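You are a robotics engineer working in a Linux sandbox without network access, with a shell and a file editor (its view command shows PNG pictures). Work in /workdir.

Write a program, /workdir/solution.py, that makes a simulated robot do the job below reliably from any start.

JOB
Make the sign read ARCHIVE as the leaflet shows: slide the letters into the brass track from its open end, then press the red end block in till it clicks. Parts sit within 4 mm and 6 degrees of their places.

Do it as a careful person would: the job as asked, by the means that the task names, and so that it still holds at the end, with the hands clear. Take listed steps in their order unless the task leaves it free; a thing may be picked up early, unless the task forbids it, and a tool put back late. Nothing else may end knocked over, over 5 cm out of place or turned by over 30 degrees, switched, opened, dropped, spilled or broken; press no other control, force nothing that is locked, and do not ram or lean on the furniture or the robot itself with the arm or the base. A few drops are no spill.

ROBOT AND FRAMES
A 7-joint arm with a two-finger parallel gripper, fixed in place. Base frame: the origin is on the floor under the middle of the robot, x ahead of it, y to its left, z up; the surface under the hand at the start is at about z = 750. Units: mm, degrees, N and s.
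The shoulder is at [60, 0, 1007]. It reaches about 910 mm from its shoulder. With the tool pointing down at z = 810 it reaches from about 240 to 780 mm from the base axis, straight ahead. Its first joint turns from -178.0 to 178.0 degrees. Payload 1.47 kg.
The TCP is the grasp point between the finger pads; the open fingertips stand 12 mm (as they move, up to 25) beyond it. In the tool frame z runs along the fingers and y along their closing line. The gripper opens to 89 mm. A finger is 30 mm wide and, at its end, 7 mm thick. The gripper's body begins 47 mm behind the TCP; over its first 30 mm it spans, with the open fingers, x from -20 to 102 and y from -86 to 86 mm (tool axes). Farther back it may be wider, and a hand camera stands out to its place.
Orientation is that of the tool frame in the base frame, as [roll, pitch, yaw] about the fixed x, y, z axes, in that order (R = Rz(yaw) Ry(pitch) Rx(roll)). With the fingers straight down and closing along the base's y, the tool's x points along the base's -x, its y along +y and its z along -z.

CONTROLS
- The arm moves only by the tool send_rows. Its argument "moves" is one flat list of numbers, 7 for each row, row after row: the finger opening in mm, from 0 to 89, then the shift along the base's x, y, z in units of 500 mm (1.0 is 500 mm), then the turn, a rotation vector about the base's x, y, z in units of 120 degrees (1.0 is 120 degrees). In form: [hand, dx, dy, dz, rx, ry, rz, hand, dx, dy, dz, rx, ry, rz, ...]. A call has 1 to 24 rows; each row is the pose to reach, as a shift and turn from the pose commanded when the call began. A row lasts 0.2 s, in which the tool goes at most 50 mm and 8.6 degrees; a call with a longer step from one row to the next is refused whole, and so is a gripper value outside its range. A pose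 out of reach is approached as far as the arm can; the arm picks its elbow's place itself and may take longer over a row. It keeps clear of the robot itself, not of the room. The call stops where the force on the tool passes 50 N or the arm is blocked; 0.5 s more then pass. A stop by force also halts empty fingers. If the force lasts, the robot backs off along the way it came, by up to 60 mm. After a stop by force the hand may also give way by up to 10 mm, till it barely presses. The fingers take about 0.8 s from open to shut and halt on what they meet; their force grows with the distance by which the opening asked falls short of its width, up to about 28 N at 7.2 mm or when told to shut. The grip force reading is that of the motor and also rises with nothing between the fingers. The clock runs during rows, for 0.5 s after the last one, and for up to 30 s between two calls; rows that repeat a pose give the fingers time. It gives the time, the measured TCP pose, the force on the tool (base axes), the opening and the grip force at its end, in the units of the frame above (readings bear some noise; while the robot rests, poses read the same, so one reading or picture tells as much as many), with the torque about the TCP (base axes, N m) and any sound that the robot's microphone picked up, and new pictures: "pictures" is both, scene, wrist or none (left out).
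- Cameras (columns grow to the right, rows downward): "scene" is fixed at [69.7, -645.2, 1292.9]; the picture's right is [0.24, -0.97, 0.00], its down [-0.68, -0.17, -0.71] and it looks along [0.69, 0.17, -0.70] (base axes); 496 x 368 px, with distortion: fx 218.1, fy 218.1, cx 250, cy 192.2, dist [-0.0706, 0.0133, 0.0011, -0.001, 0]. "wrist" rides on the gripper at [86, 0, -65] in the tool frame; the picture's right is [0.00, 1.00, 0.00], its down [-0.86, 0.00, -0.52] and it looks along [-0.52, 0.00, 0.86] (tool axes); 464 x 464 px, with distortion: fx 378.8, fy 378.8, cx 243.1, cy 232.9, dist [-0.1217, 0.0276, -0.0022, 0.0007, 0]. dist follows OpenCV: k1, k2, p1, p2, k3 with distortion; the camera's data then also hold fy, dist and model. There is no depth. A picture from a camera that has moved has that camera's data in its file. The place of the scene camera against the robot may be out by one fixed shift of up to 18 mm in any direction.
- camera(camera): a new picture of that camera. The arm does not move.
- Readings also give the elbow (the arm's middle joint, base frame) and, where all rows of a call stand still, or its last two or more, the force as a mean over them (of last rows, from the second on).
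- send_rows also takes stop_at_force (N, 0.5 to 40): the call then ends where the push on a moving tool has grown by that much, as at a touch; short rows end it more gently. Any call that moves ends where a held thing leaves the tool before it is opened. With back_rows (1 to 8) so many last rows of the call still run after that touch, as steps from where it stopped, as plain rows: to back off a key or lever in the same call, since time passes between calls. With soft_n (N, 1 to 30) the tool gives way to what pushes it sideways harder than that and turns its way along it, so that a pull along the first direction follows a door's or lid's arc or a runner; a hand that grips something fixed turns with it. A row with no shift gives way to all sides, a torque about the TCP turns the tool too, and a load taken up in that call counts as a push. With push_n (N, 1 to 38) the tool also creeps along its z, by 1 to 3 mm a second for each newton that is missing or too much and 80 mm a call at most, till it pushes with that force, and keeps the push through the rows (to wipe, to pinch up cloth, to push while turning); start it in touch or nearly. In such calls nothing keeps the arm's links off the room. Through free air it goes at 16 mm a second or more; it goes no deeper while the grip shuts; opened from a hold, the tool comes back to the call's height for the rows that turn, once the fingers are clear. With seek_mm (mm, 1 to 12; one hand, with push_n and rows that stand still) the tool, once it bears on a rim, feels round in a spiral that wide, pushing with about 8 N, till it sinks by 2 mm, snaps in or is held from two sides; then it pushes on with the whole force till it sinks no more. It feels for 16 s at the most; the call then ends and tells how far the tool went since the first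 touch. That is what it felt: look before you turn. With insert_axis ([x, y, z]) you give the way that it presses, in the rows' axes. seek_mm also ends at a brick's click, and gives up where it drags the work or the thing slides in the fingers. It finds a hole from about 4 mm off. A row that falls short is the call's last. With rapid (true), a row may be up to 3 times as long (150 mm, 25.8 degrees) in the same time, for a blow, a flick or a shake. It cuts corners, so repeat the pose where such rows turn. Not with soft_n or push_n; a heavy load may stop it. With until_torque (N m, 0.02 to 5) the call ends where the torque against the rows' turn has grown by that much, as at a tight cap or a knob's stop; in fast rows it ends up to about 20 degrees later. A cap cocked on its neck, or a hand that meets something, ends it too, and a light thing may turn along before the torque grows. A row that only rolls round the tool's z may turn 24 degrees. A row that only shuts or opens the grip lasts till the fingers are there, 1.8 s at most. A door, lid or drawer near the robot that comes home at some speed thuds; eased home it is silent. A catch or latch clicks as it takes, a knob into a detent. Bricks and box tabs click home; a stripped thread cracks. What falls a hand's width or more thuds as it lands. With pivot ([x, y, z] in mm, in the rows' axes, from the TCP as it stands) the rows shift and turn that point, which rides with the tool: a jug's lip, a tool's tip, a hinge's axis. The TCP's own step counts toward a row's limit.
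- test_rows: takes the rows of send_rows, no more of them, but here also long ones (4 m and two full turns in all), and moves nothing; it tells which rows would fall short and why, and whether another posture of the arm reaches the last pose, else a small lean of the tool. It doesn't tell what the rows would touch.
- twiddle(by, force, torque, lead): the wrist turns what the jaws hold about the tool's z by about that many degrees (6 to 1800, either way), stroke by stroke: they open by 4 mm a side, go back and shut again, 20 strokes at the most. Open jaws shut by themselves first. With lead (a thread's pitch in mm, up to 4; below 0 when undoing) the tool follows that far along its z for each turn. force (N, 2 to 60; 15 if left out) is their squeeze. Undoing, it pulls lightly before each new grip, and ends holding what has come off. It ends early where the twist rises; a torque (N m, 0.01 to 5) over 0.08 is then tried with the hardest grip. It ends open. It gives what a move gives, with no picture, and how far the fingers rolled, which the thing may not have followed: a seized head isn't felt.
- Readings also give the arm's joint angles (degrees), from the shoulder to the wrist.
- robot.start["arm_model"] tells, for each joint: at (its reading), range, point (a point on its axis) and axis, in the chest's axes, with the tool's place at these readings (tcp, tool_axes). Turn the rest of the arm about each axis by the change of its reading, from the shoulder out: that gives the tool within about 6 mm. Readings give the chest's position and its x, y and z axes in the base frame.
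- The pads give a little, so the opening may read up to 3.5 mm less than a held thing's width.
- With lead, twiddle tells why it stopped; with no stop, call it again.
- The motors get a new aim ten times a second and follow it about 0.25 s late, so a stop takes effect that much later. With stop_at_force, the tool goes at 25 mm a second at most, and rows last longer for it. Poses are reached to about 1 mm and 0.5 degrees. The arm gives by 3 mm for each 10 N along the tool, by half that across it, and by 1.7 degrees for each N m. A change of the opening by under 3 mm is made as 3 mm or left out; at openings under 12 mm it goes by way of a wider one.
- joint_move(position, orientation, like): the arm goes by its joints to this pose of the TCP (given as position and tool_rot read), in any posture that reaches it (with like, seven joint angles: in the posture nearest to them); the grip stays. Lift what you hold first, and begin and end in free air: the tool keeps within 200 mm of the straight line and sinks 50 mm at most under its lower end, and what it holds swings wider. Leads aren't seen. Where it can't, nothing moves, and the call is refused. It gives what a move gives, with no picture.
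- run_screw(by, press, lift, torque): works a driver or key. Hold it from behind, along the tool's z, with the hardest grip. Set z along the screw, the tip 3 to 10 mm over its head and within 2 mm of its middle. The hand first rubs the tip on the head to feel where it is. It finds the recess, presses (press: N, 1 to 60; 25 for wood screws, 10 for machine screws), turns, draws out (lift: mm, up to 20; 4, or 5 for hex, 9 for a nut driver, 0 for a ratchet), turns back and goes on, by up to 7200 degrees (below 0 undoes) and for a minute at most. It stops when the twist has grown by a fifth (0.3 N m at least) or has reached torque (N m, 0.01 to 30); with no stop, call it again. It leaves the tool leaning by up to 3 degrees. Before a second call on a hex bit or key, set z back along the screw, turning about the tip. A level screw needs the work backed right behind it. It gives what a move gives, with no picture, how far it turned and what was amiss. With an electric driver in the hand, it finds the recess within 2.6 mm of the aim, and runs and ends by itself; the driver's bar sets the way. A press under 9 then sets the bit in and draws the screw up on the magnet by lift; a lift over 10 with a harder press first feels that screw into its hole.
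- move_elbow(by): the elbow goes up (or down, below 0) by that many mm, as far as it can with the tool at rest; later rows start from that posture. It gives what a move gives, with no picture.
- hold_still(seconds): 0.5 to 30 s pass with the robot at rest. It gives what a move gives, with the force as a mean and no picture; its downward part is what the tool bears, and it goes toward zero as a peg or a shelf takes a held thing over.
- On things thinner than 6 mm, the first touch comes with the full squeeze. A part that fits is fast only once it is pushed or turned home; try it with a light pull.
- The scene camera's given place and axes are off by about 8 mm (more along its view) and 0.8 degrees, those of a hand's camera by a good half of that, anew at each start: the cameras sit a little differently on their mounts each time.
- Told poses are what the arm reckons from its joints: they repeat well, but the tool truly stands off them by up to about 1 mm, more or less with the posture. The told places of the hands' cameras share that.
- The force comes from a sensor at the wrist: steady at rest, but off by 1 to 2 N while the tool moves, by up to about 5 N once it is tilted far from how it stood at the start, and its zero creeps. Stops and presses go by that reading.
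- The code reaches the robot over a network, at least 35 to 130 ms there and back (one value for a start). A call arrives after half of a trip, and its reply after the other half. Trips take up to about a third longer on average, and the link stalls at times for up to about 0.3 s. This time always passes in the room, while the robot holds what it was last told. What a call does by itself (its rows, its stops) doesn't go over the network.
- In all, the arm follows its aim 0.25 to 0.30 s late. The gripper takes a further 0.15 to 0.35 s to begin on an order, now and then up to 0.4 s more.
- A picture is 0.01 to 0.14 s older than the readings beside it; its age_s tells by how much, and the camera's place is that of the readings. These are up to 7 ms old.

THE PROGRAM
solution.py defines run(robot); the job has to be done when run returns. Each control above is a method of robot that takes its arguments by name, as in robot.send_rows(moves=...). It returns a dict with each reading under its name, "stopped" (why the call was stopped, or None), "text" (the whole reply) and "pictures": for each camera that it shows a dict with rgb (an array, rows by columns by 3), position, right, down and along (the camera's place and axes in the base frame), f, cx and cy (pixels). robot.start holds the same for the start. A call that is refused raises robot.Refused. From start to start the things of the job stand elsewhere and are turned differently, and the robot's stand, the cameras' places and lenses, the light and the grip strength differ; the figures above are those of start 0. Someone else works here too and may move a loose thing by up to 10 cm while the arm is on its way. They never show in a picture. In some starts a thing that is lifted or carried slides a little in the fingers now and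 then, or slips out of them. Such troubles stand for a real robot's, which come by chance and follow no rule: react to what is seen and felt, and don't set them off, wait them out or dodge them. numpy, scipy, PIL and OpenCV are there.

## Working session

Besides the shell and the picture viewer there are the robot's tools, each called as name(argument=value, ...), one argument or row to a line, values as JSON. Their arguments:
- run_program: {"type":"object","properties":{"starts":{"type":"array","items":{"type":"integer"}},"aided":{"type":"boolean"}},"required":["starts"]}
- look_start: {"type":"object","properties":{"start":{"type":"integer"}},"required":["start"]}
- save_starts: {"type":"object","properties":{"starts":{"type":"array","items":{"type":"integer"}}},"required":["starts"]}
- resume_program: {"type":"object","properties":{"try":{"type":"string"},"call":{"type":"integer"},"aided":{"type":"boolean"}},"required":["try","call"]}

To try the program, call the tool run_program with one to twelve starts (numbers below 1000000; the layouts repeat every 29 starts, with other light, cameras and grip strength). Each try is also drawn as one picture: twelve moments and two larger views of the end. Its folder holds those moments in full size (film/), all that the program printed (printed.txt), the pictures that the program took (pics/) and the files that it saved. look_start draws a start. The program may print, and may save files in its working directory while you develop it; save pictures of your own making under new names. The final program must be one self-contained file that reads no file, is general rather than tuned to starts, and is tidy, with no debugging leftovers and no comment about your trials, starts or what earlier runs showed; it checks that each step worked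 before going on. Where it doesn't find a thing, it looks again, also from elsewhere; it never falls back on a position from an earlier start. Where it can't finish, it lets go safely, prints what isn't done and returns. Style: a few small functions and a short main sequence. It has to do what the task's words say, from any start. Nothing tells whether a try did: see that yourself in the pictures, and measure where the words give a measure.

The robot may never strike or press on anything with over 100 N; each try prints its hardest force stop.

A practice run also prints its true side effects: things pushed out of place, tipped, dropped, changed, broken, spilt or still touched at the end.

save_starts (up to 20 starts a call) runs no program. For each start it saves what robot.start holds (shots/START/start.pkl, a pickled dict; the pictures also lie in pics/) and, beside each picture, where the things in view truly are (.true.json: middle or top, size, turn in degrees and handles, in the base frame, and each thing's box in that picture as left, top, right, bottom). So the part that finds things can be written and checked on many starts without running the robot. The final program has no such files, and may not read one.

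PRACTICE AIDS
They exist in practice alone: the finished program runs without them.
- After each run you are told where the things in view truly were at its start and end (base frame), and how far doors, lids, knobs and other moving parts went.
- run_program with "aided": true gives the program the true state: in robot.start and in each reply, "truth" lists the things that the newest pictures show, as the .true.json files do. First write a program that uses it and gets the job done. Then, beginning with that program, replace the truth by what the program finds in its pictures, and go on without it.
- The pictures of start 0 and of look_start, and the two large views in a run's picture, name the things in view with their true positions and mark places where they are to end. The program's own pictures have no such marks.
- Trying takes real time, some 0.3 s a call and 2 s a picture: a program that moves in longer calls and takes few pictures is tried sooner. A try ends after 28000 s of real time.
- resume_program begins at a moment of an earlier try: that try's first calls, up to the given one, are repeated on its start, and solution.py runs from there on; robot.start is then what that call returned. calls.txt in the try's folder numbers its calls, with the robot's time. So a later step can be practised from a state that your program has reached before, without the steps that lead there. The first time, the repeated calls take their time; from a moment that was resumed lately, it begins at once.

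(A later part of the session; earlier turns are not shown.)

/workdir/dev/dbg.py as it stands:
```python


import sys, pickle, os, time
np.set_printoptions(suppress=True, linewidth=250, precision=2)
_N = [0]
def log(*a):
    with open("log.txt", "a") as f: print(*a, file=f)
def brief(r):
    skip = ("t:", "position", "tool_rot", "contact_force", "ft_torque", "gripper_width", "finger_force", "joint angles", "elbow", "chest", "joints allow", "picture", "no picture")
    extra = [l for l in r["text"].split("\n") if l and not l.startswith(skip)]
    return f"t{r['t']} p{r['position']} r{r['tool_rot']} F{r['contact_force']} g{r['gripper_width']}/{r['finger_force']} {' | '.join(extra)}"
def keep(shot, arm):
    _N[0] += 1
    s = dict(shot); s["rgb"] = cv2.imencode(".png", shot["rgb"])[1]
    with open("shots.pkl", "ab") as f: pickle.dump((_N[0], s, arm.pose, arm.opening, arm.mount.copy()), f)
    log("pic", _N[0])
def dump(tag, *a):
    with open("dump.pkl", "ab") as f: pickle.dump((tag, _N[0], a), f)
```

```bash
s=s.replace("    fit: float = 0.0\n","    fit: float = 0.0\n    evidence: float = 0.0\n",1)
s=s.replace("CLOSED_END, POCKET_START","FOLDER_TOP = 768\nCLOSED_END, POCKET_START",1)
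open('a_base.py','w').write(s)

s=open('b_pic.py').read()
s=s.replace('''        grain = sample(self.grain.view(np.float32).reshape(*self.clear.shape, 2), found) @ [1, 1j]
        aligned = (grain * np.exp(-2j * np.angle(tangent))).real
        return found, normals, np.maximum(aligned, 0) ** 2 * (merit[best] > 0)''','''        return found, normals, np.maximum(self.alignment(found, tangent), 0) ** 2 * (merit[best] > 0)''')
s=s.replace('''    def shows(self''','''    def alignment(self, pixels, tangent):
        """1 where a distinct edge runs along the tangent, -1 where one runs across it."""
        grain = sample(self.grain.view(np.float32).reshape(*self.clear.shape, 2), pixels) @ [1, 1j]
        return (grain * tangent.conj() ** 2).real / (abs(tangent) ** 2 + 1e-9)

    def shows(self''')
open('b_pic.py','w').write(s)
E
cat > f_travel.py <<'E'


# ---------------------------------------------------------------- moving about without touching

CRUISE = 895


@lru_cache(None)
def hand_points(opening):
    """Points over the fingers, the gripper's body, the camera and the wrist, in the tool frame."""
    body = [((-22, -62, -77), (22, 62, -47)), ((-42, -60, -150), (42, 60, -77)),
            ((22, -26, -110), (104, 26, -47)), ((-46, -46, -290), (46, 46, -150))]
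    fingers = finger_boxes(opening)
    return np.vstack([corners(box) for box in fingers + body] + [creases((box,), 7)[0] for box in fingers[::4]]
                     + [creases((box,), 20)[0] for box in fingers[1::4] + fingers[2::4] + body[:3]])


def gaps(points, bench, but=None):
    """Each point's distance from the desk, from the leaflet's slope behind the board and from all bodies."""
    _, y, z = np.moveaxis(apply(inv(bench.board), points), -1, 0)
    gap = np.minimum(z - DESK, 0.89 * (BOARD[1][1] + 6 - y) + 0.45 * (z - DESK))
    low = z < DESK + 125
    near = gap[low]
    for pose, boxes in bench.bodies(but):
        local = apply(inv(pose), points[low])
        near = np.minimum.reduce([near] + [box_distance(local, box) for box in boxes])
    gap[low] = near
    return gap


def clearance(poses, opening, bench, but=None):
    return gaps(apply_all(np.reshape(poses, (-1, 4, 4)), hand_points(round(opening))), bench, but).min(1)


def links_clear(arm, bench, postures):
    joints = arm.kinematics.forward(postures)[1]
    return gaps(np.linspace(joints[:, 3], joints[:, 5], 6, axis=1), bench).min(1) > 75


def reachable(arm, bench, poses):
    postures, solved = arm.kinematics.solve(poses)
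    return solved & links_clear(arm, bench, postures)


def over(arm, bench, pose):
    """A pose at cruising height over this one, drawn in toward the robot where the reach needs it."""
    inward = -pose[:2, 3] / norm(pose[:2, 3])
    poses = np.array([shift(*inward * by, max(CRUISE - pose[2, 3], 0)) @ pose for by in (0, 12, 25, 40, 60)])
    return poses[np.argmax(reachable(arm, bench, poses))]


def swing_is_clear(arm, bench, first, last):
    """Whether the joints' straight way keeps the hand, and what it may hold, off everything."""
    postures = np.linspace(first, last, 30)
    poses = arm.kinematics.forward(postures)[0]
    places = poses[:, :3, 3]
    direct = norm(places - np.linspace(places[0], places[-1], 30), axis=1).max() < 170
    level = places[:, 2].min() > min(places[0, 2], places[-1, 2]) - 30
    load = gaps(apply_all(poses, corners(((-20, -15, 25), (20, 15, 50)))), bench).min() > 8
    return (direct and level and load and clearance(poses, arm.opening, bench).min() > 12
            and links_clear(arm, bench, postures).all())


def home_pose(bench):
    return bench.board @ shift(0, -90, 950) @ turn(z=-90) @ DOWN


def rise(arm, bench):
    if arm.pose[2, 3] < CRUISE - 5:
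        arm.move(over(arm, bench, arm.pose), 25)


def travel(arm, bench, goal):
    """Go up to cruising height, across by the joints, and down to the goal."""
    rise(arm, bench)
    stops = np.array([home_pose(bench), shift(z=70) @ home_pose(bench), over(arm, bench, goal)])
    postures, solved = arm.kinematics.solve(stops)
    for route in ([2], [0, 2], [1, 2]):
        legs = zip([arm.posture, *postures[route]], postures[route])
        if solved[route].all() and all(swing_is_clear(arm, bench, *leg) for leg in legs):
            break
    else:
        raise Trouble("the arm has no clear way")
    if not all(arm.swing(stops[stop], postures[stop]) for stop in route):
        raise Trouble("the arm was stopped on its way")
    if apart(arm.pose, goal) > 4 and not arm.move(goal, 15):
        raise Trouble("the arm was stopped on its way down")


# ---------------------------------------------------------------- looking

def view_pose(target, heading, dip, distance):
    """The tool's pose when its camera looks at the target with this heading and dip."""
    return shift(*target) @ turn(z=heading) @ turn(y=dip - 59) @ DOWN @ shift(0.517 * distance - 86, 0, 65 - 0.856 * distance)


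def look_at(arm, bench, target, heading, dip, distance):
    """A picture of the target from as nearly that side as the arm can get."""
    options = sorted(product(range(-160, 161, 16), (0, 10, 20), (0, 50)), key=lambda o: abs(o[0]) + 2.2 * o[1] + o[2] / 4)
    poses = np.array([view_pose(target, heading + aside, dip - lower, distance + 3 * lower + farther)
                      for aside, lower, farther in options])
    for pose in poses[reachable(arm, bench, poses)]:
        if clearance(pose, 89, bench)[0] > 25 and reachable(arm, bench, over(arm, bench, pose))[0]:
            travel(arm, bench, pose)
            return arm.look()
    raise Trouble("no place to look from")


def open_up(arm, bench):
    rise(arm, bench)
    if arm.grip < 88:
        arm.set_grip(89)


def find_board(arm):
    """Turn the wrist camera round where the hand is; failing that, from higher up and to both sides."""
    pictures, start = [], arm.pose
    for aside, higher in ((0, 0), (0, 50), (-35, 50), (35, 50)):
        place = turn(z=aside) @ shift(z=higher) @ start
        poses = np.array([place @ turn(z=roll) for roll in range(0, 360, 60)])
        postures, solved = arm.kinematics.solve(poses)
        for index in np.argsort(-postures[:, 6] * np.sign(arm.posture[6])):
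            if solved[index] and arm.swing(poses[index], postures[index]):
                pictures.append(arm.look())
        match, board = locate_board(pictures)
        log("BOARD", match, board if board is None else board[:2, 3])  # DBG
        if match > 0.6:
            return Bench(board, board)
    raise Trouble("the parts board was not found")


def survey(arm, bench, spread=0):
    """Pictures of the board and the desk round it from four sides; `spread` looks farther out."""
    open_up(arm, bench)
    rounds = ((0, 62, 12, (-330, -130, 70, 270)), (-90, 75, -18, (270, 90, -90, -270)),
              (180, 62, 12, (-270, -70, 130, 330)), (90, 55, 42, (270, 90, -90, -270)))
    yaw = bearing(bench.board[:, 0])
    return [look_at(arm, bench, apply(bench.board, [x * (1 + 0.25 * spread), y - 90 * spread, BOARD_TOP]),
                    yaw + heading + 20 * spread, dip, 300)
            for heading, dip, y, stations in rounds for x in stations]


def take_stock(pictures, bench):
    """Work out afresh where the sign and all loose parts are."""
    tiles = [(part.pose, part.boxes) for part in map(bench.slot, bench.placed)]
    sign = refine(Sign(bench.track), pictures, tiles, LEVEL)
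    log("SIGN", sign.dbg2, (inv(bench.board) @ sign.pose)[:3, 3], rotvec(inv(bench.board) @ sign.pose))  # DBG
    if sign.fit < 0.35:
        sign = search_sign(pictures, bench)
    if sign.fit < 0.35:
        raise Trouble("the brass track was not found")
    bench.track, bench.loose, bench.clutter = sign.pose, [], find_clutter(pictures, bench) or bench.clutter
    find_parts(pictures, bench)
    dump("stock", len(pictures), bench.board, bench.track, bench.placed)  # DBG


def get_bearings(arm):
    """Find the board, calibrate the camera on it and take stock."""
    bench, pictures = find_board(arm), []
    for spread in (0, 0.5):
        pictures += survey(arm, bench, spread)
        bench.board, agreeing = calibrate(pictures, bench.board, arm.mount)
        log("CAL", agreeing, arm.mount[:3, 3], rotvec(arm.mount), bench.board[:2, 3])  # DBG
        if agreeing > 0.5:
            bench.track = bench.board
            take_stock(pictures, bench)
            return bench
    raise Trouble("the green mat was not found")


def inspect(arm, bench, part):
    """Look at both faces of a part from close by; the part as now seen, or None if it is gone."""
    open_up(arm, bench)
    facing = bearing(part.pose[:, 1] if abs(part.pose[2, 1]) < 0.7 else part.pose[:, 0])
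    pictures = [look_at(arm, bench, part.centre, facing + aside, 52, 215) for aside in (25, 155, 270)]
    bench.loose.remove(part)
    seen = part_at(part.centre, pictures, bench, bench.bodies(), part.name == BLOCK)
    if seen and not overlaps(seen, replace(bench, clutter=[]).bodies()):
        bench.loose.append(seen)
        return seen
    return None
E
cat > g_handle.py <<'E'


# ---------------------------------------------------------------- picking up and putting down

STANDOFF = 50


@dataclass
class Grasp:
    """A way to hold a part: the tool's pose in the part's frame, and the width between the fingers."""
    tool: np.ndarray
    span: float
    area: float

    @property
    def fits_pocket(self):
        return abs(self.tool[1, 1]) > 0.99 and self.tool[2, 2] < -0.85


@lru_cache(None)
def grasps(width, block):
    foot, body = part_boxes(width, block)
    height = body[1][2]
    sides = ((turn(z=90), foot if block else body, width), (turn(), body, 2 * body[1][1]), (turn(x=90), body, height))
    found = []
    for (closing, face, span), roll, flip, aside, depth in product(
            sides, range(0, 360, 10), (0, 180), (0, -7, 7), range(-9, 13, 2)):
        tool = shift(z=height / 2) @ closing @ turn(y=roll) @ turn(z=flip) @ shift(aside, 0, depth - fingertip(span))
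        pad = (-15, -99, -15), (15, 99, fingertip(span))
        size = np.subtract(face[1], face[0])
        bulk = face[0] + size * (np.indices((6, 6, 6)).reshape(3, -1).T + 0.5) / 6
        area = (box_distance(apply(inv(tool), bulk), pad) < 0).mean() * size.prod() / abs(size @ closing[:3, 1])
        on_foot = span < 13 and box_distance(apply(inv(tool), creases((foot,), 4)[0]), pad).min() < 2.5
        if area > 55 and not on_foot:
            found.append(Grasp(tool, span, area))
    return found


def can_rest(grasp, rest):
    """Whether the hand stays off the desk when it puts the part down in this way."""
    tool = rest @ grasp.tool
    points = hand_points(round(grasp.span))
    heights = points @ tool[2, :3] + tool[2, 3]
    return tool[2, 2] < -0.3 and abs(tool[2, 1]) < 0.3 and heights.min() > 1.5 and heights[points[:, 2] < -30].min() > 12


def rest_for(part, grasp):
    """The most nearly upright way to put the part down from this grasp, and its rank."""
    nearest = min((shape.width for shape, _ in resting_shapes(part.name == BLOCK)), key=lambda w: abs(w - part.width))
    rests = [poses[0] for shape, poses in resting_shapes(part.name == BLOCK) if shape.width == nearest]
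    for rank, rest in enumerate(rests[:3]):
        for pose in (rest, rest @ turn(z=180)):
            pose = shift(z=-min(apply(pose, corners(box))[:, 2].min() for box in part.boxes)) @ pose
            if can_rest(grasp, pose):
                return pose, min(rank, 1)
    return None, None


def plan_grasp(arm, bench, part):
    """The grasp, and the opening to come in with, that gets the part to the pocket in the fewest moves."""
    options = []
    for grasp in grasps(round(part.width), part.name == BLOCK):
        tool = part.pose @ grasp.tool
        if tool[2, 2] < -0.45 and abs(tool[2, 1]) < 0.6:
            rest, rank = rest_for(part, grasp)
            if rest is not None:
                moves = 0 if part.name and grasp.fits_pocket and not rank else 1 + rank
                leans = np.degrees(np.arccos(np.clip([-tool[2, 2], -(rest @ grasp.tool)[2, 2]], -1, 1)))
                aside = abs(apply(inv(grasp.tool), [0, 0, part.height / 2])[0])
                cost = 100 * moves + (leans ** 2 @ [0.012, 0.008]) + 4000 / min(grasp.area, 450) + 0.3 * aside
                options.append((cost, moves, grasp, tool))
    options.sort(key=lambda option: option[0])
    tools = np.array([option[3] for option in options]).reshape(-1, 4, 4)
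    usable = reachable(arm, bench, tools) & reachable(arm, bench, tools @ shift(z=-STANDOFF))
    best = np.inf, None, None
    for cost, moves, grasp, tool in (option for option, ok in zip(options, usable) if ok):
        if cost >= best[0]:
            break
        if clearance(tool, grasp.span, bench, part)[0] < 1.5 or not moves and pocket_pose(arm, bench, part, grasp) is None:
            continue
        way_in = [tool @ shift(z=-back) for back in (0, 12, 25, STANDOFF)]
        for spare, penalty in ((22, 0), (14, 8), (8, 30), (5, 120)):
            room = clearance(way_in, grasp.span + spare, bench, part).min()
            total = cost + penalty + 12 * max(3.5 - room, 0)
            if room > 1 and total < best[0]:
                best = total, grasp, grasp.span + spare
    if best[1] is None:
        raise Trouble("no grasp is free and within reach")
    log("GRASP", part.name, round(best[0]), "span", best[1].span, "open", best[2], "area", round(best[1].area), "tool in part", best[1].tool[:3, 1:].T.ravel(), "lean", np.degrees(np.arccos(-(part.pose @ best[1].tool)[2, 2])).round())  # DBG
    return best[1:]


def pocket_pose(arm, bench, part, grasp):
    """How the part is turned in the track's frame when this grasp sets it in the pocket, or None."""
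    flips = [turn()] if part.name != BLOCK else [turn(z=180 * (grasp.tool[0, 0] < 0))]
    for flip in flips if part.name and grasp.fits_pocket else []:
        tool = bench.in_pocket(part.name).pose @ flip @ grasp.tool
        way_in = np.array([shift(z=up) @ tool for up in (0, 20, 60)])
        if clearance(way_in, grasp.span + 10, bench, part).min() > 2 and reachable(arm, bench, way_in).all():
            return flip
    return None


def check_hold(arm, grasp):
    if not grasp.span - 4.5 < arm.opening < grasp.span + 2.5:
        raise Trouble("the part is not in the fingers")


def pick_up(arm, bench, part):
    """Take the part from the desk; its grasp."""
    grasp, opening = plan_grasp(arm, bench, part)
    open_up(arm, bench)
    standoff = part.pose @ grasp.tool @ shift(z=-STANDOFF)
    travel(arm, bench, over(arm, bench, standoff))
    pictures = [arm.look()]
    seen = refine(part, pictures, bench.bodies(part), (0.5, 0.5, 3, 3, 3, 1, 50))
    log("PRE1", seen.dbg2, seen.centre - part.centre)  # DBG
    if seen.fit > 0.3:
        arm.set_grip(opening)
        arm.move(standoff, 15)
        seen = refine(part, [arm.look()], bench.bodies(part), (0.5, 0.5, 3, 3, 3, 1, 50), (5, 4, 3, 2))
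        log("PRE2", seen.dbg2, seen.centre - part.centre, rotvec(seen.pose @ inv(part.pose)))  # DBG
        dump("pre", seen.pose, seen.width, seen.name)  # DBG
    if seen.fit < 0.3 or norm(seen.centre - part.centre) > 4:
        inspect(arm, bench, part)
        raise Trouble("the part is not where it was")
    if not arm.move(seen.pose @ grasp.tool, 5, stop_at_force=5) and apart(arm.pose, seen.pose @ grasp.tool) > 3:
        arm.move(standoff, 15)
        bench.loose.remove(part)
        raise Trouble("the fingers met something on the way in")
    arm.set_grip(max(grasp.span - 9, 0))
    bench.loose.remove(part)
    check_hold(arm, grasp)
    hold = inv(seen.pose) @ arm.pose
    hold[:3, 3] += grasp.tool[:3, 1] * ((grasp.tool - hold)[:3, 3] @ grasp.tool[:3, 1])
    hold[:3, :3] = grasp.tool[:3, :3]
    arm.move(shift(z=12) @ arm.pose @ shift(z=-8), 6)
    arm.move(standoff, 12)
    rise(arm, bench)
    check_hold(arm, grasp)
    return replace(grasp, tool=hold)


def see_hold(arm, picture, part, grasp):
    """The grasp as the picture shows it, since a part can slide and turn between the fingers."""
    check_hold(arm, grasp)
    pad = picture.tool @ shift(z=15)
    held = replace(part, pose=picture.tool @ inv(grasp.tool))
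    slips = np.array(list(product(np.arange(-9, 9.1, 1), np.arange(-6, 14.1, 1), np.arange(-30, 31, 3))))
    poses = np.array([pad @ shift(x, 0, z) @ turn(y=angle) for x, z, angle in slips]) @ inv(pad) @ held.pose
    points, directions = part.edges()
    pixels, tangent = picture.tangents(apply_all(poses, points), directions @ poses[:, :3, :3].transpose(0, 2, 1))
    shown = ~hidden(points, apply_all(inv(poses), picture.eye[None]), part.boxes)
    score = (picture.alignment(pixels, tangent) * shown).sum(1)
    fits = [refine(replace(part, pose=pose), [picture], [], IN_HAND, (4, 3, 2), picture.tool)
            for pose in (held.pose, *poses[np.argsort(-score)[:8]])]
    best = max(fits, key=lambda fit: fit.evidence + 3 * (fit is fits[0]))
    for f in (fits[0], best): log("HOLD", f.dbg2, round(f.evidence, 1), (inv(picture.tool) @ (f.pose - held.pose))[:3, 3], rotvec(inv(picture.tool) @ f.pose @ grasp.tool))  # DBG
    dump("hold", best.pose, best.width, best.name, held.pose)  # DBG
    return replace(grasp, tool=inv(best.pose) @ picture.tool) if best.evidence > 3 else grasp


def free_place(arm, bench, part, grasp):
    """A pose for the part on the bare desk before the board from which it is easy to take again."""
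    rest, rank = rest_for(part, grasp)
    spots = apply(bench.board, plan_grid(np.arange(-240, 241, 60), (-125, -165, -205), DESK)).reshape(-1, 3)
    places = np.array([shift(*spot) @ turn(z=yaw) @ rest for spot in spots for yaw in range(0, 360, 20)])
    outward = places[:, :2, 3] - arm.kinematics.points[0, :2]
    along_arm = abs((places[:, :2, 2 if rank else 0] * outward).sum(1)) / norm(outward, axis=1)
    room = gaps(places[:, :3, 3] * [1, 1, 0] + [0, 0, DESK + 120], bench)
    tools = places @ grasp.tool
    postures, _ = arm.kinematics.solve(tools)
    strain = np.maximum(abs(postures - arm.kinematics.limits.mean(1)) - np.diff(arm.kinematics.limits).T / 2 + 40, 0)
    cost = (-4 * room + 0.05 * norm(tools[:, :2, 3] - arm.pose[:2, 3], axis=1) + 2 * strain.sum(1)
            + 0.2 * abs(norm(outward, axis=1) - 470) + 200 * (along_arm > 0.9) + np.maximum(30 - abs(postures[:, 5]), 0))
    for index in np.argsort(cost):
        tool = tools[index]
        way = np.array([tool, tool @ shift(z=-STANDOFF), shift(z=40) @ tool, shift(z=CRUISE - tool[2, 3]) @ tool])
        if reachable(arm, bench, way).all() and clearance(shift(z=10) @ way, grasp.span + 16, bench).min() > 11:
            return places[index]
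    raise Trouble("no free place on the desk")


def touch_down(arm, depth, force=3):
    """Lower the hand slowly, by `depth` at most; True if it touched."""
    rows = int(np.clip(depth / 1.2, 2, 24))
    return not arm.send(np.outer(np.arange(1, rows + 1) / rows, [0, 0, -depth, 0, 0, 0]), stop_at_force=force)


def stand_aside(arm, bench, part, grasp):
    """Put the held part on the bare desk, upright if the grasp allows it, and look at it there."""
    place = free_place(arm, bench, part, grasp)
    travel(arm, bench, shift(z=30) @ place @ grasp.tool)
    grasp = see_hold(arm, arm.look(), part, grasp)
    arm.move(shift(z=8) @ place @ grasp.tool, 5, stop_at_force=5)
    touch_down(arm, 16)
    log("PUT", (arm.pose - place @ grasp.tool)[:3, 3])  # DBG
    arm.set_grip(grasp.span + 16)
    arm.move(arm.pose @ shift(z=-STANDOFF), 10)
    bench.loose.append(replace(part, pose=place))
    inspect(arm, bench, bench.loose[-1])


# ---------------------------------------------------------------- loading the track

def see_track(pictures, bench, bodies=()):
    tiles = [(part.pose, part.boxes) for part in bench.loose + list(map(bench.slot, bench.placed))]
    sign = refine(Sign(bench.track), pictures, [*tiles, *bodies], LEVEL, (6, 4, 3, 2))
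    log("TRACK", sign.dbg2, (inv(bench.board) @ sign.pose @ shift(91))[:3, 3], rotvec(inv(bench.board) @ sign.pose))  # DBG
    if sign.fit < 0.3:
        raise Trouble("the track is not where it was")
    bench.track = sign.pose


def aim(arm, point, target):
    """Bring a point of the tool frame as near to the target as the arm's steps allow."""
    for gain in (1, 0.7, 0.5, 0.5):
        error = target - apply(arm.pose, point)
        if abs(error[:2]).max() < 0.55:
            break
        arm.send([np.r_[gain * error, 0, 0, 0]] * 2)


def set_in_pocket(arm, bench, part, grasp, flip):
    """Lower the held part into the pocket at the track's open end and let go of it."""
    def hover(height):
        return shift(z=height) @ bench.in_pocket(part.name).pose @ flip @ grasp.tool

    travel(arm, bench, shift(z=CRUISE - hover(0)[2, 3]) @ shift(*-45 * hover(0)[:2, 0]) @ hover(0))
    pictures = [arm.look()]
    grasp = see_hold(arm, pictures[0], part, grasp)
    arm.move(shift(z=CRUISE - hover(0)[2, 3]) @ hover(0), 20)
    arm.move(hover(20), 10)
    pictures.append(arm.look())
    grasp = see_hold(arm, pictures[1], part, grasp)
    see_track(pictures, bench, [(pictures[1].tool @ inv(grasp.tool), part.boxes)])
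    foot = inv(grasp.tool)[:3, 3]
    for x, y in ((0, 0), (0, 0.8), (0, -0.8), (1, 0), (-1, 0), (1, 0.8), (-1, -0.8), (1, -0.8), (-1, 0.8)):
        goal = shift(*bench.track[:3, :2] @ [x, y]) @ hover(11)
        arm.move(goal, 5)
        aim(arm, foot, apply(goal, foot))
        touch_down(arm, 14)
        check_hold(arm, grasp)
        height = apply(inv(bench.in_pocket(part.name).pose) @ arm.pose, foot)
        log("SEAT", part.name, height, arm.force)  # DBG
        if height[2] < 5.5:
            arm.set_grip(grasp.span + 10)
            return
    raise Trouble("the part does not go into the pocket")


def pusher(bench, x, tips):
    """The pose in which the shut fingers' leading edge is at x along the track, their tips at that height."""
    return bench.track @ shift(x + 15, 0, tips + fingertip(0)) @ turn(z=180) @ DOWN


def slide_home(arm, bench, letter):
    """Push the tile from the pocket along the track until it meets its neighbour."""
    behind = POCKET_END + 4
    home = apply(inv(bench.track), bench.slot(letter).centre)[0] + WIDTH[letter] / 2
    arm.move(arm.pose @ shift(z=-35), 12)
    arm.grip = 0
    travel(arm, bench, pusher(bench, behind, TRACK_TOP + 38))
    arm.move(pusher(bench, behind, TRACK_TOP + 3), 5, stop_at_force=4)
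    arm.move(pusher(bench, home + 4, TRACK_TOP + 3), 4, stop_at_force=3)
    arm.move(pusher(bench, home - 3, TRACK_TOP + 3), 0.5, stop_at_force=2.5)
    log("SLID", letter, (inv(pusher(bench, home, TRACK_TOP + 3)) @ arm.pose)[:3, 3], arm.force)  # DBG
    arm.move(arm.pose @ shift(x=8), 8)
    arm.move(arm.pose @ shift(z=-60), 20)
    picture = arm.look()
    slot = bench.slot(letter)
    seen = refine(slot, [picture], bench.bodies(), (0.3, 0.3, 10, 10, 10, 3, 50))
    log("SLOT", seen.dbg2, apply(inv(slot.pose), seen.pose[:3, 3]))  # DBG
    dump("slot", seen.pose, seen.width, seen.name)  # DBG


def press_home(arm, bench):
    arm.move(arm.pose @ shift(z=-35), 12)
    arm.look()
    arm.set_grip(0)
    arm.move(pusher(bench, POCKET_START + 3.5, TRACK_FLOOR + 34), 5, stop_at_force=4)
    touch_down(arm, 14)
    for i in range(14):
        arm.send([[0, 0, -1, 0, 0, 0]] * 2)
    arm.move(arm.pose @ shift(z=-60), 20)
    arm.look()
E
cat > ../dev/x3.py <<'E'
def run(robot):
    arm=Arm(robot)
    bench=get_bearings(arm)
    for p in [p for p in bench.loose if not p.name]: inspect(arm,bench,p)
    for name in [*WORD,BLOCK]:
        for k in range(4):
            part=next(p for p in bench.loose if p.name==name)
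            log('CPU',time.process_time())
            grasp=pick_up(arm,bench,part)
            flip=pocket_pose(arm,bench,part,grasp)
            if flip is None: stand_aside(arm,bench,part,grasp); continue
            set_in_pocket(arm,bench,part,grasp,flip)
            press_home(arm,bench) if name==BLOCK else slide_home(arm,bench,name)
            bench.placed.append(name)
            break
    open_up(arm,bench); look_at(arm,bench,apply(bench.track,[0,0,800]),-45,40,280)
E
cd ..; sed -i 's/^import sys, pickle, os/import sys, pickle, os, time/' dev/dbg.py; sed -i 's/log("swing", posture.round(), /log("swing", posture.round(), "dq", abs(posture - self.posture).max().round(), /' src/e_arm.py
cat >> dev/lib.py <<'E'
VERB=[1]
def log(*a):
    if VERB[0]: print(*a)
def dump(*a): pass
E
cat > dev/t5.py <<'E'
exec(open('lib.py').read())
class R: pass
for s in [int(a) for a in sys.argv[1:]] or DS:
    pics,B,tr=load(s,('survey','block')); print('==',s); t0=time.time()
    r=R(); r.start=pickle.load(open(f'../shots/{s}/start.pkl','rb')); arm=Arm(r)
    b=Bench(B,B); VERB[0]=len(sys.argv)==2; take_stock(pics,b); VERB[0]=1; print(time.time()-t0,len(b.loose),len(b.clutter))
    for p in list(b.loose):
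        if p.name in('N','F'): continue
        try:
            g,o=plan_grasp(arm,b,p)
            if pocket_pose(arm,b,p,g) is None: pl=free_place(arm,b,p,g); print('   place',apply(inv(B),pl[:3,3]),pl[2,:3],arm.kinematics.solve(pl@g.tool)[0].round())
        except Trouble as e: print(p.name,e)
    print(time.time()-t0)
E
cd dev; python3 t5.py 0 | cut -c1-200
```

```text
== 0
SIGN [0.67 0.55 0.  ] [-0.17 -0.02  0.09] [ 0.   -0.   -0.02]
cand [-176.  -81.  770.] None 27.1 up [ 0.01 -0.    1.  ] fit [0.58 0.77 0.67] 220 5 [(0.41, 'E'), (0.64, 'C')]
cand [256. -46. 782.] H 28 up [ 0.01 -0.01  1.  ] fit [0.55 0.51 0.51] 173 6 [(0.47, 'N'), (0.81, 'H')]
cand [-351.   93.  758.] None 23.4 up [ 0.14  0.98 -0.13] fit [0.15 0.22 0.38] -20 5 [(-0.16, 'E'), (-0.07, 'F')]
cand [-223.  -45.  783.] None 29.8 up [0.   0.01 1.  ] fit [0.76 0.66 0.57] 298 6 
cand [323.  25. 763.] None 25.0 up [-1.   -0.01  0.01] fit [0.69 0.56 0.82] 272 6 [(-0.13, 'C'), (-0.06, 'H')]
cand [-172.  139.  782.] None 24.0 up [ 0.01 -0.01  1.  ] fit [0.73 0.71 0.66] 188 4 
cand [-25.  97. 782.] A 29 up [-0.    0.01  1.  ] fit [0.81 0.67 0.44] 224 6 [(0.49, 'R'), (0.91, 'A')]
cand [-111.   97.  782.] N 31 up [-0.01  0.01  1.  ] fit [0.69 0.59 0.49] 239 6 [(0.55, 'H'), (0.94, 'N')]
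cand [ 61. 170. 757.] None 19.3 up [-1.  0.  0.] fit [0.02 0.01 0.37] -3 3 
cand [135.  97. 782.] F 22 up [-0.  0.  1.] fit [0.77 0.58 0.6 ] 237 6 [(0.66, 'E'), (0.94, 'F')]
cand [117. 168. 762.] None 29.2 up [-1.   -0.01  0.  ] fit [0.01 0.08 0.75] 11 3 
cand [ 27.  85. 782.] I 15 up [0.01 0.01 1.  ] fit [0.79 0.7  0.53] 185 6 [(-0.27, 'A'), (0.93, 'I')]
cand [-52. 175. 758.] None 18.0 up [-1.   -0.01  0.  ] fit [0.  0.  0.7] 12 2 
cand [ -6. 175. 758.] None 22.9 up [-0.    1.   -0.08] fit [0.03 0.   0.69] 4 2 
cand [-107.  -52.  757.] None 14.0 up [-1.    0.03 -0.01] fit [0.2  0.   0.72] 56 6 
cand [167. 180. 758.] None 23.5 up [ 0.    1.   -0.06] fit [0.16 0.31 0.6 ] 8 2 [(0.06, 'R'), (0.07, 'E')]
cand [-115.  176.  757.] None 14.3 up [-1. -0. -0.] fit [0.02 0.   0.59] 6 2 
cand [-82. 119. 770.] None 16.5 up [-1.    0.03  0.  ] fit [0.22 0.08 0.24] -38 5 
cand [-360.  140.  758.] None 26.2 up [-0.03  1.   -0.09] fit [0.33 0.01 0.33] -5 2 
cand [-91.   0. 797.] None 24.4 up [ 0.01  1.   -0.09] fit [0.43 0.56 0.54] 73 4 [(0.01, 'R'), (0.04, 'A')]
cand [161.  97. 782.] None 30.8 up [ 0.02 -0.02 -1.  ] fit [0.19 0.26 0.26] -36 6 [(-0.21, 'N'), (-0.09, 'V')]
cand [180.  70. 770.] end block 32 up [ 0.    0.98 -0.22] fit [0.59 0.54 0.73] 193 6 
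PARTS [('N', 31, [544.0, -360.0, 782.0], 0.59), ('F', 22, [371.0, -534.0, 782.0], 0.6), ('A', 29, [484.0, -420.0, 782.0], 0.67), ('end block', 32, [320.0, -546.0, 770.0], 0.59), ('I', 15, [439.0, -449
6.888143301010132 11 1
GRASP A 9 span 12 open 34 area 522 tool in part [ 0.  1.  0.  0.  0. -1. -0.  0. 48.] lean 0.0
GRASP end block 233 span 32 open 54 area 122 tool in part [-1.    0.    0.   -0.   -0.98  0.17  0.   19.41  8.58] lean 3.0
   place [ 173.23 -115.32  760.19] [ 0.    0.98 -0.17] [[-73.  12.  -1. 138.   0.  30. 116.]]
GRASP I 9 span 12 open 34 area 450 tool in part [ 0.  1.  0.  0.  0. -1. -0.  0. 36.] lean 1.0
GRASP H 9 span 12 open 34 area 504 tool in part [ 0.  1.  0.  0.  0. -1. -0.  0. 48.] lean 1.0
GRASP None 109 span 12 open 34 area 540 tool in part [ 0.  1.  0.  0.  0. -1. -0.  0. 48.] lean 0.0
   place [ 180. -125.  750.] [0. 0. 1.] [[ -73.    9.   -0.  138.    0.   33. -133.]]
GRASP None 215 span 40 open 62 area 300 tool in part [  0.     0.     1.     1.    -0.     0.   -12.97  -7.    20.  ] lean 1.0
   place [ 165.87 -110.85  762.52] [-1.  0.  0.] [[-73.  11.   0. 139.  -0.  29.  17.]]
GRASP None 109 span 12 open 34 area 486 tool in part [ 0.  1.  0.  0.  0. -1. -0.  0. 48.] lean 0.0
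   place [ 180. -125.  750.] [0. 0. 1.] [[ -73.    9.   -0.  138.    0.   33. -133.]]
GRASP None 109 span 12 open 34 area 432 tool in part [ 0.  1.  0.  0.  0. -1. -0.  0. 48.] lean 1.0
   place [ 180. -125.  750.] [0. 0. 1.] [[ -73.    9.   -0.  138.    0.   33. -133.]]
GRASP None 188 span 24 open 46 area 96 tool in part [-1.    0.    0.   -0.   -0.94 -0.34  0.   26.25 29.55] lean 25.0
   place [-240. -165.  750.] [0. 0. 1.] [[ 12.  51.   1.  91. -36. 101. 158.]]
16.862537622451782
```

```bash
cd /workdir && ls -la . src dev && wc -l src/*.py && cat build.sh
```

```text
.:
total 80
drwxr-xr-x  9 agent agent  4096 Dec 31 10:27 .
drwxr-xr-x 22 root  root   4096 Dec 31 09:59 ..
drwxr-xr-x  2 agent agent  4096 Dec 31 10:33 __pycache__
-rwxr-xr-x  1 agent agent   298 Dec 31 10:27 build.sh
drwxr-xr-x  2 agent agent  4096 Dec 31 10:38 dev
drwxr-xr-x  2 agent agent  4096 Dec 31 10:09 pics
drwxr-xr-x 20 agent agent  4096 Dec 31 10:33 runs
drwxr-xr-x 31 agent agent  4096 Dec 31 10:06 shots
-rw-r--r--  1 agent agent 30663 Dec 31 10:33 solution.py
drwxr-xr-x  2 agent agent  4096 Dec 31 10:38 src
drwxr-xr-x  3 agent agent  4096 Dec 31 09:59 start0
-rw-r--r--  1 agent agent   706 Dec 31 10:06 tab.py

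dev:
total 5612
drwxr-xr-x 2 agent agent    4096 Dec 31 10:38 .
drwxr-xr-x 9 agent agent    4096 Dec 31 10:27 ..
-rw-r--r-- 1 agent agent    1202 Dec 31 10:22 cal.pkl
-rw-r--r-- 1 agent agent    5551 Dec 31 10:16 collect.py
-rw-r--r-- 1 agent agent     907 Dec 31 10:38 dbg.py
-rw-r--r-- 1 agent agent     558 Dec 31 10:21 g1.py
-rw-r--r-- 1 agent agent    1079 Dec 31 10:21 g2.py
-rw-r--r-- 1 agent agent    2395 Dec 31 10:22 g3.py
-rw-r--r-- 1 agent agent    1401 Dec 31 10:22 g4.py
-rw-r--r-- 1 agent agent    2490 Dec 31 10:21 geo.py
-rw-r--r-- 1 agent agent 5645272 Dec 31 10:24 glyphs.pkl
-rw-r--r-- 1 agent agent    1985 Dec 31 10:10 kin.py
-rw-r--r-- 1 agent agent    1330 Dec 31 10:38 lib.py
-rw-r--r-- 1 agent agent     758 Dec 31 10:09 mont.py
-rw-r--r-- 1 agent agent    1720 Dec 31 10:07 mot.py
-rw-r--r-- 1 agent agent    1867 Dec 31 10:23 t1.py
-rw-r--r-- 1 agent agent     439 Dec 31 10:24 t2.py
-rw-r--r-- 1 agent agent    1196 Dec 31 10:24 t3.py
-rw-r--r-- 1 agent agent    1049 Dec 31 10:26 t4.py
-rw-r--r-- 1 agent agent     721 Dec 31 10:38 t5.py
-rw-r--r-- 1 agent agent     241 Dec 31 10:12 vm.py
-rw-r--r-- 1 agent agent    1175 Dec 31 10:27 x1.py
-rw-r--r-- 1 agent agent    1014 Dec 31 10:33 x2.py
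-rw-r--r-- 1 agent agent     739 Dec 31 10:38 x3.py

src:
total 76
drwxr-xr-x 2 agent agent  4096 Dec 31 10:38 .
drwxr-xr-x 9 agent agent  4096 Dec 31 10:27 ..
-rw-r--r-- 1 agent agent  6624 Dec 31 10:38 a_base.py
-rw-r--r-- 1 agent agent  5959 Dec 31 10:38 b_pic.py
-rw-r--r-- 1 agent agent  3353 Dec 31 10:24 c_board.py
-rw-r--r-- 1 agent agent 13124 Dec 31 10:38 d_parts.py
-rw-r--r-- 1 agent agent  5675 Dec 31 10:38 e_arm.py
-rw-r--r-- 1 agent agent  8176 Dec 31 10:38 f_travel.py
-rw-r--r-- 1 agent agent 14291 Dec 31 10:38 g_handle.py
  196 src/a_base.py
  113 src/b_pic.py
   65 src/c_board.py
  251 src/d_parts.py
  119 src/e_arm.py
  181 src/f_travel.py
  286 src/g_handle.py
 1211 total
#!/bin/bash
# build.sh [main.py] -> debug build ; build.sh final -> clean build
cd /workdir
if [ "$1" = final ]; then cat src/[a-z]_*.py | grep -v '# DBG$' > solution.py
else cat src/[a-y]_*.py dev/dbg.py ${1:-src/z_main.py} > solution.py; fi
python3 -m py_compile solution.py && wc -l solution.py
```

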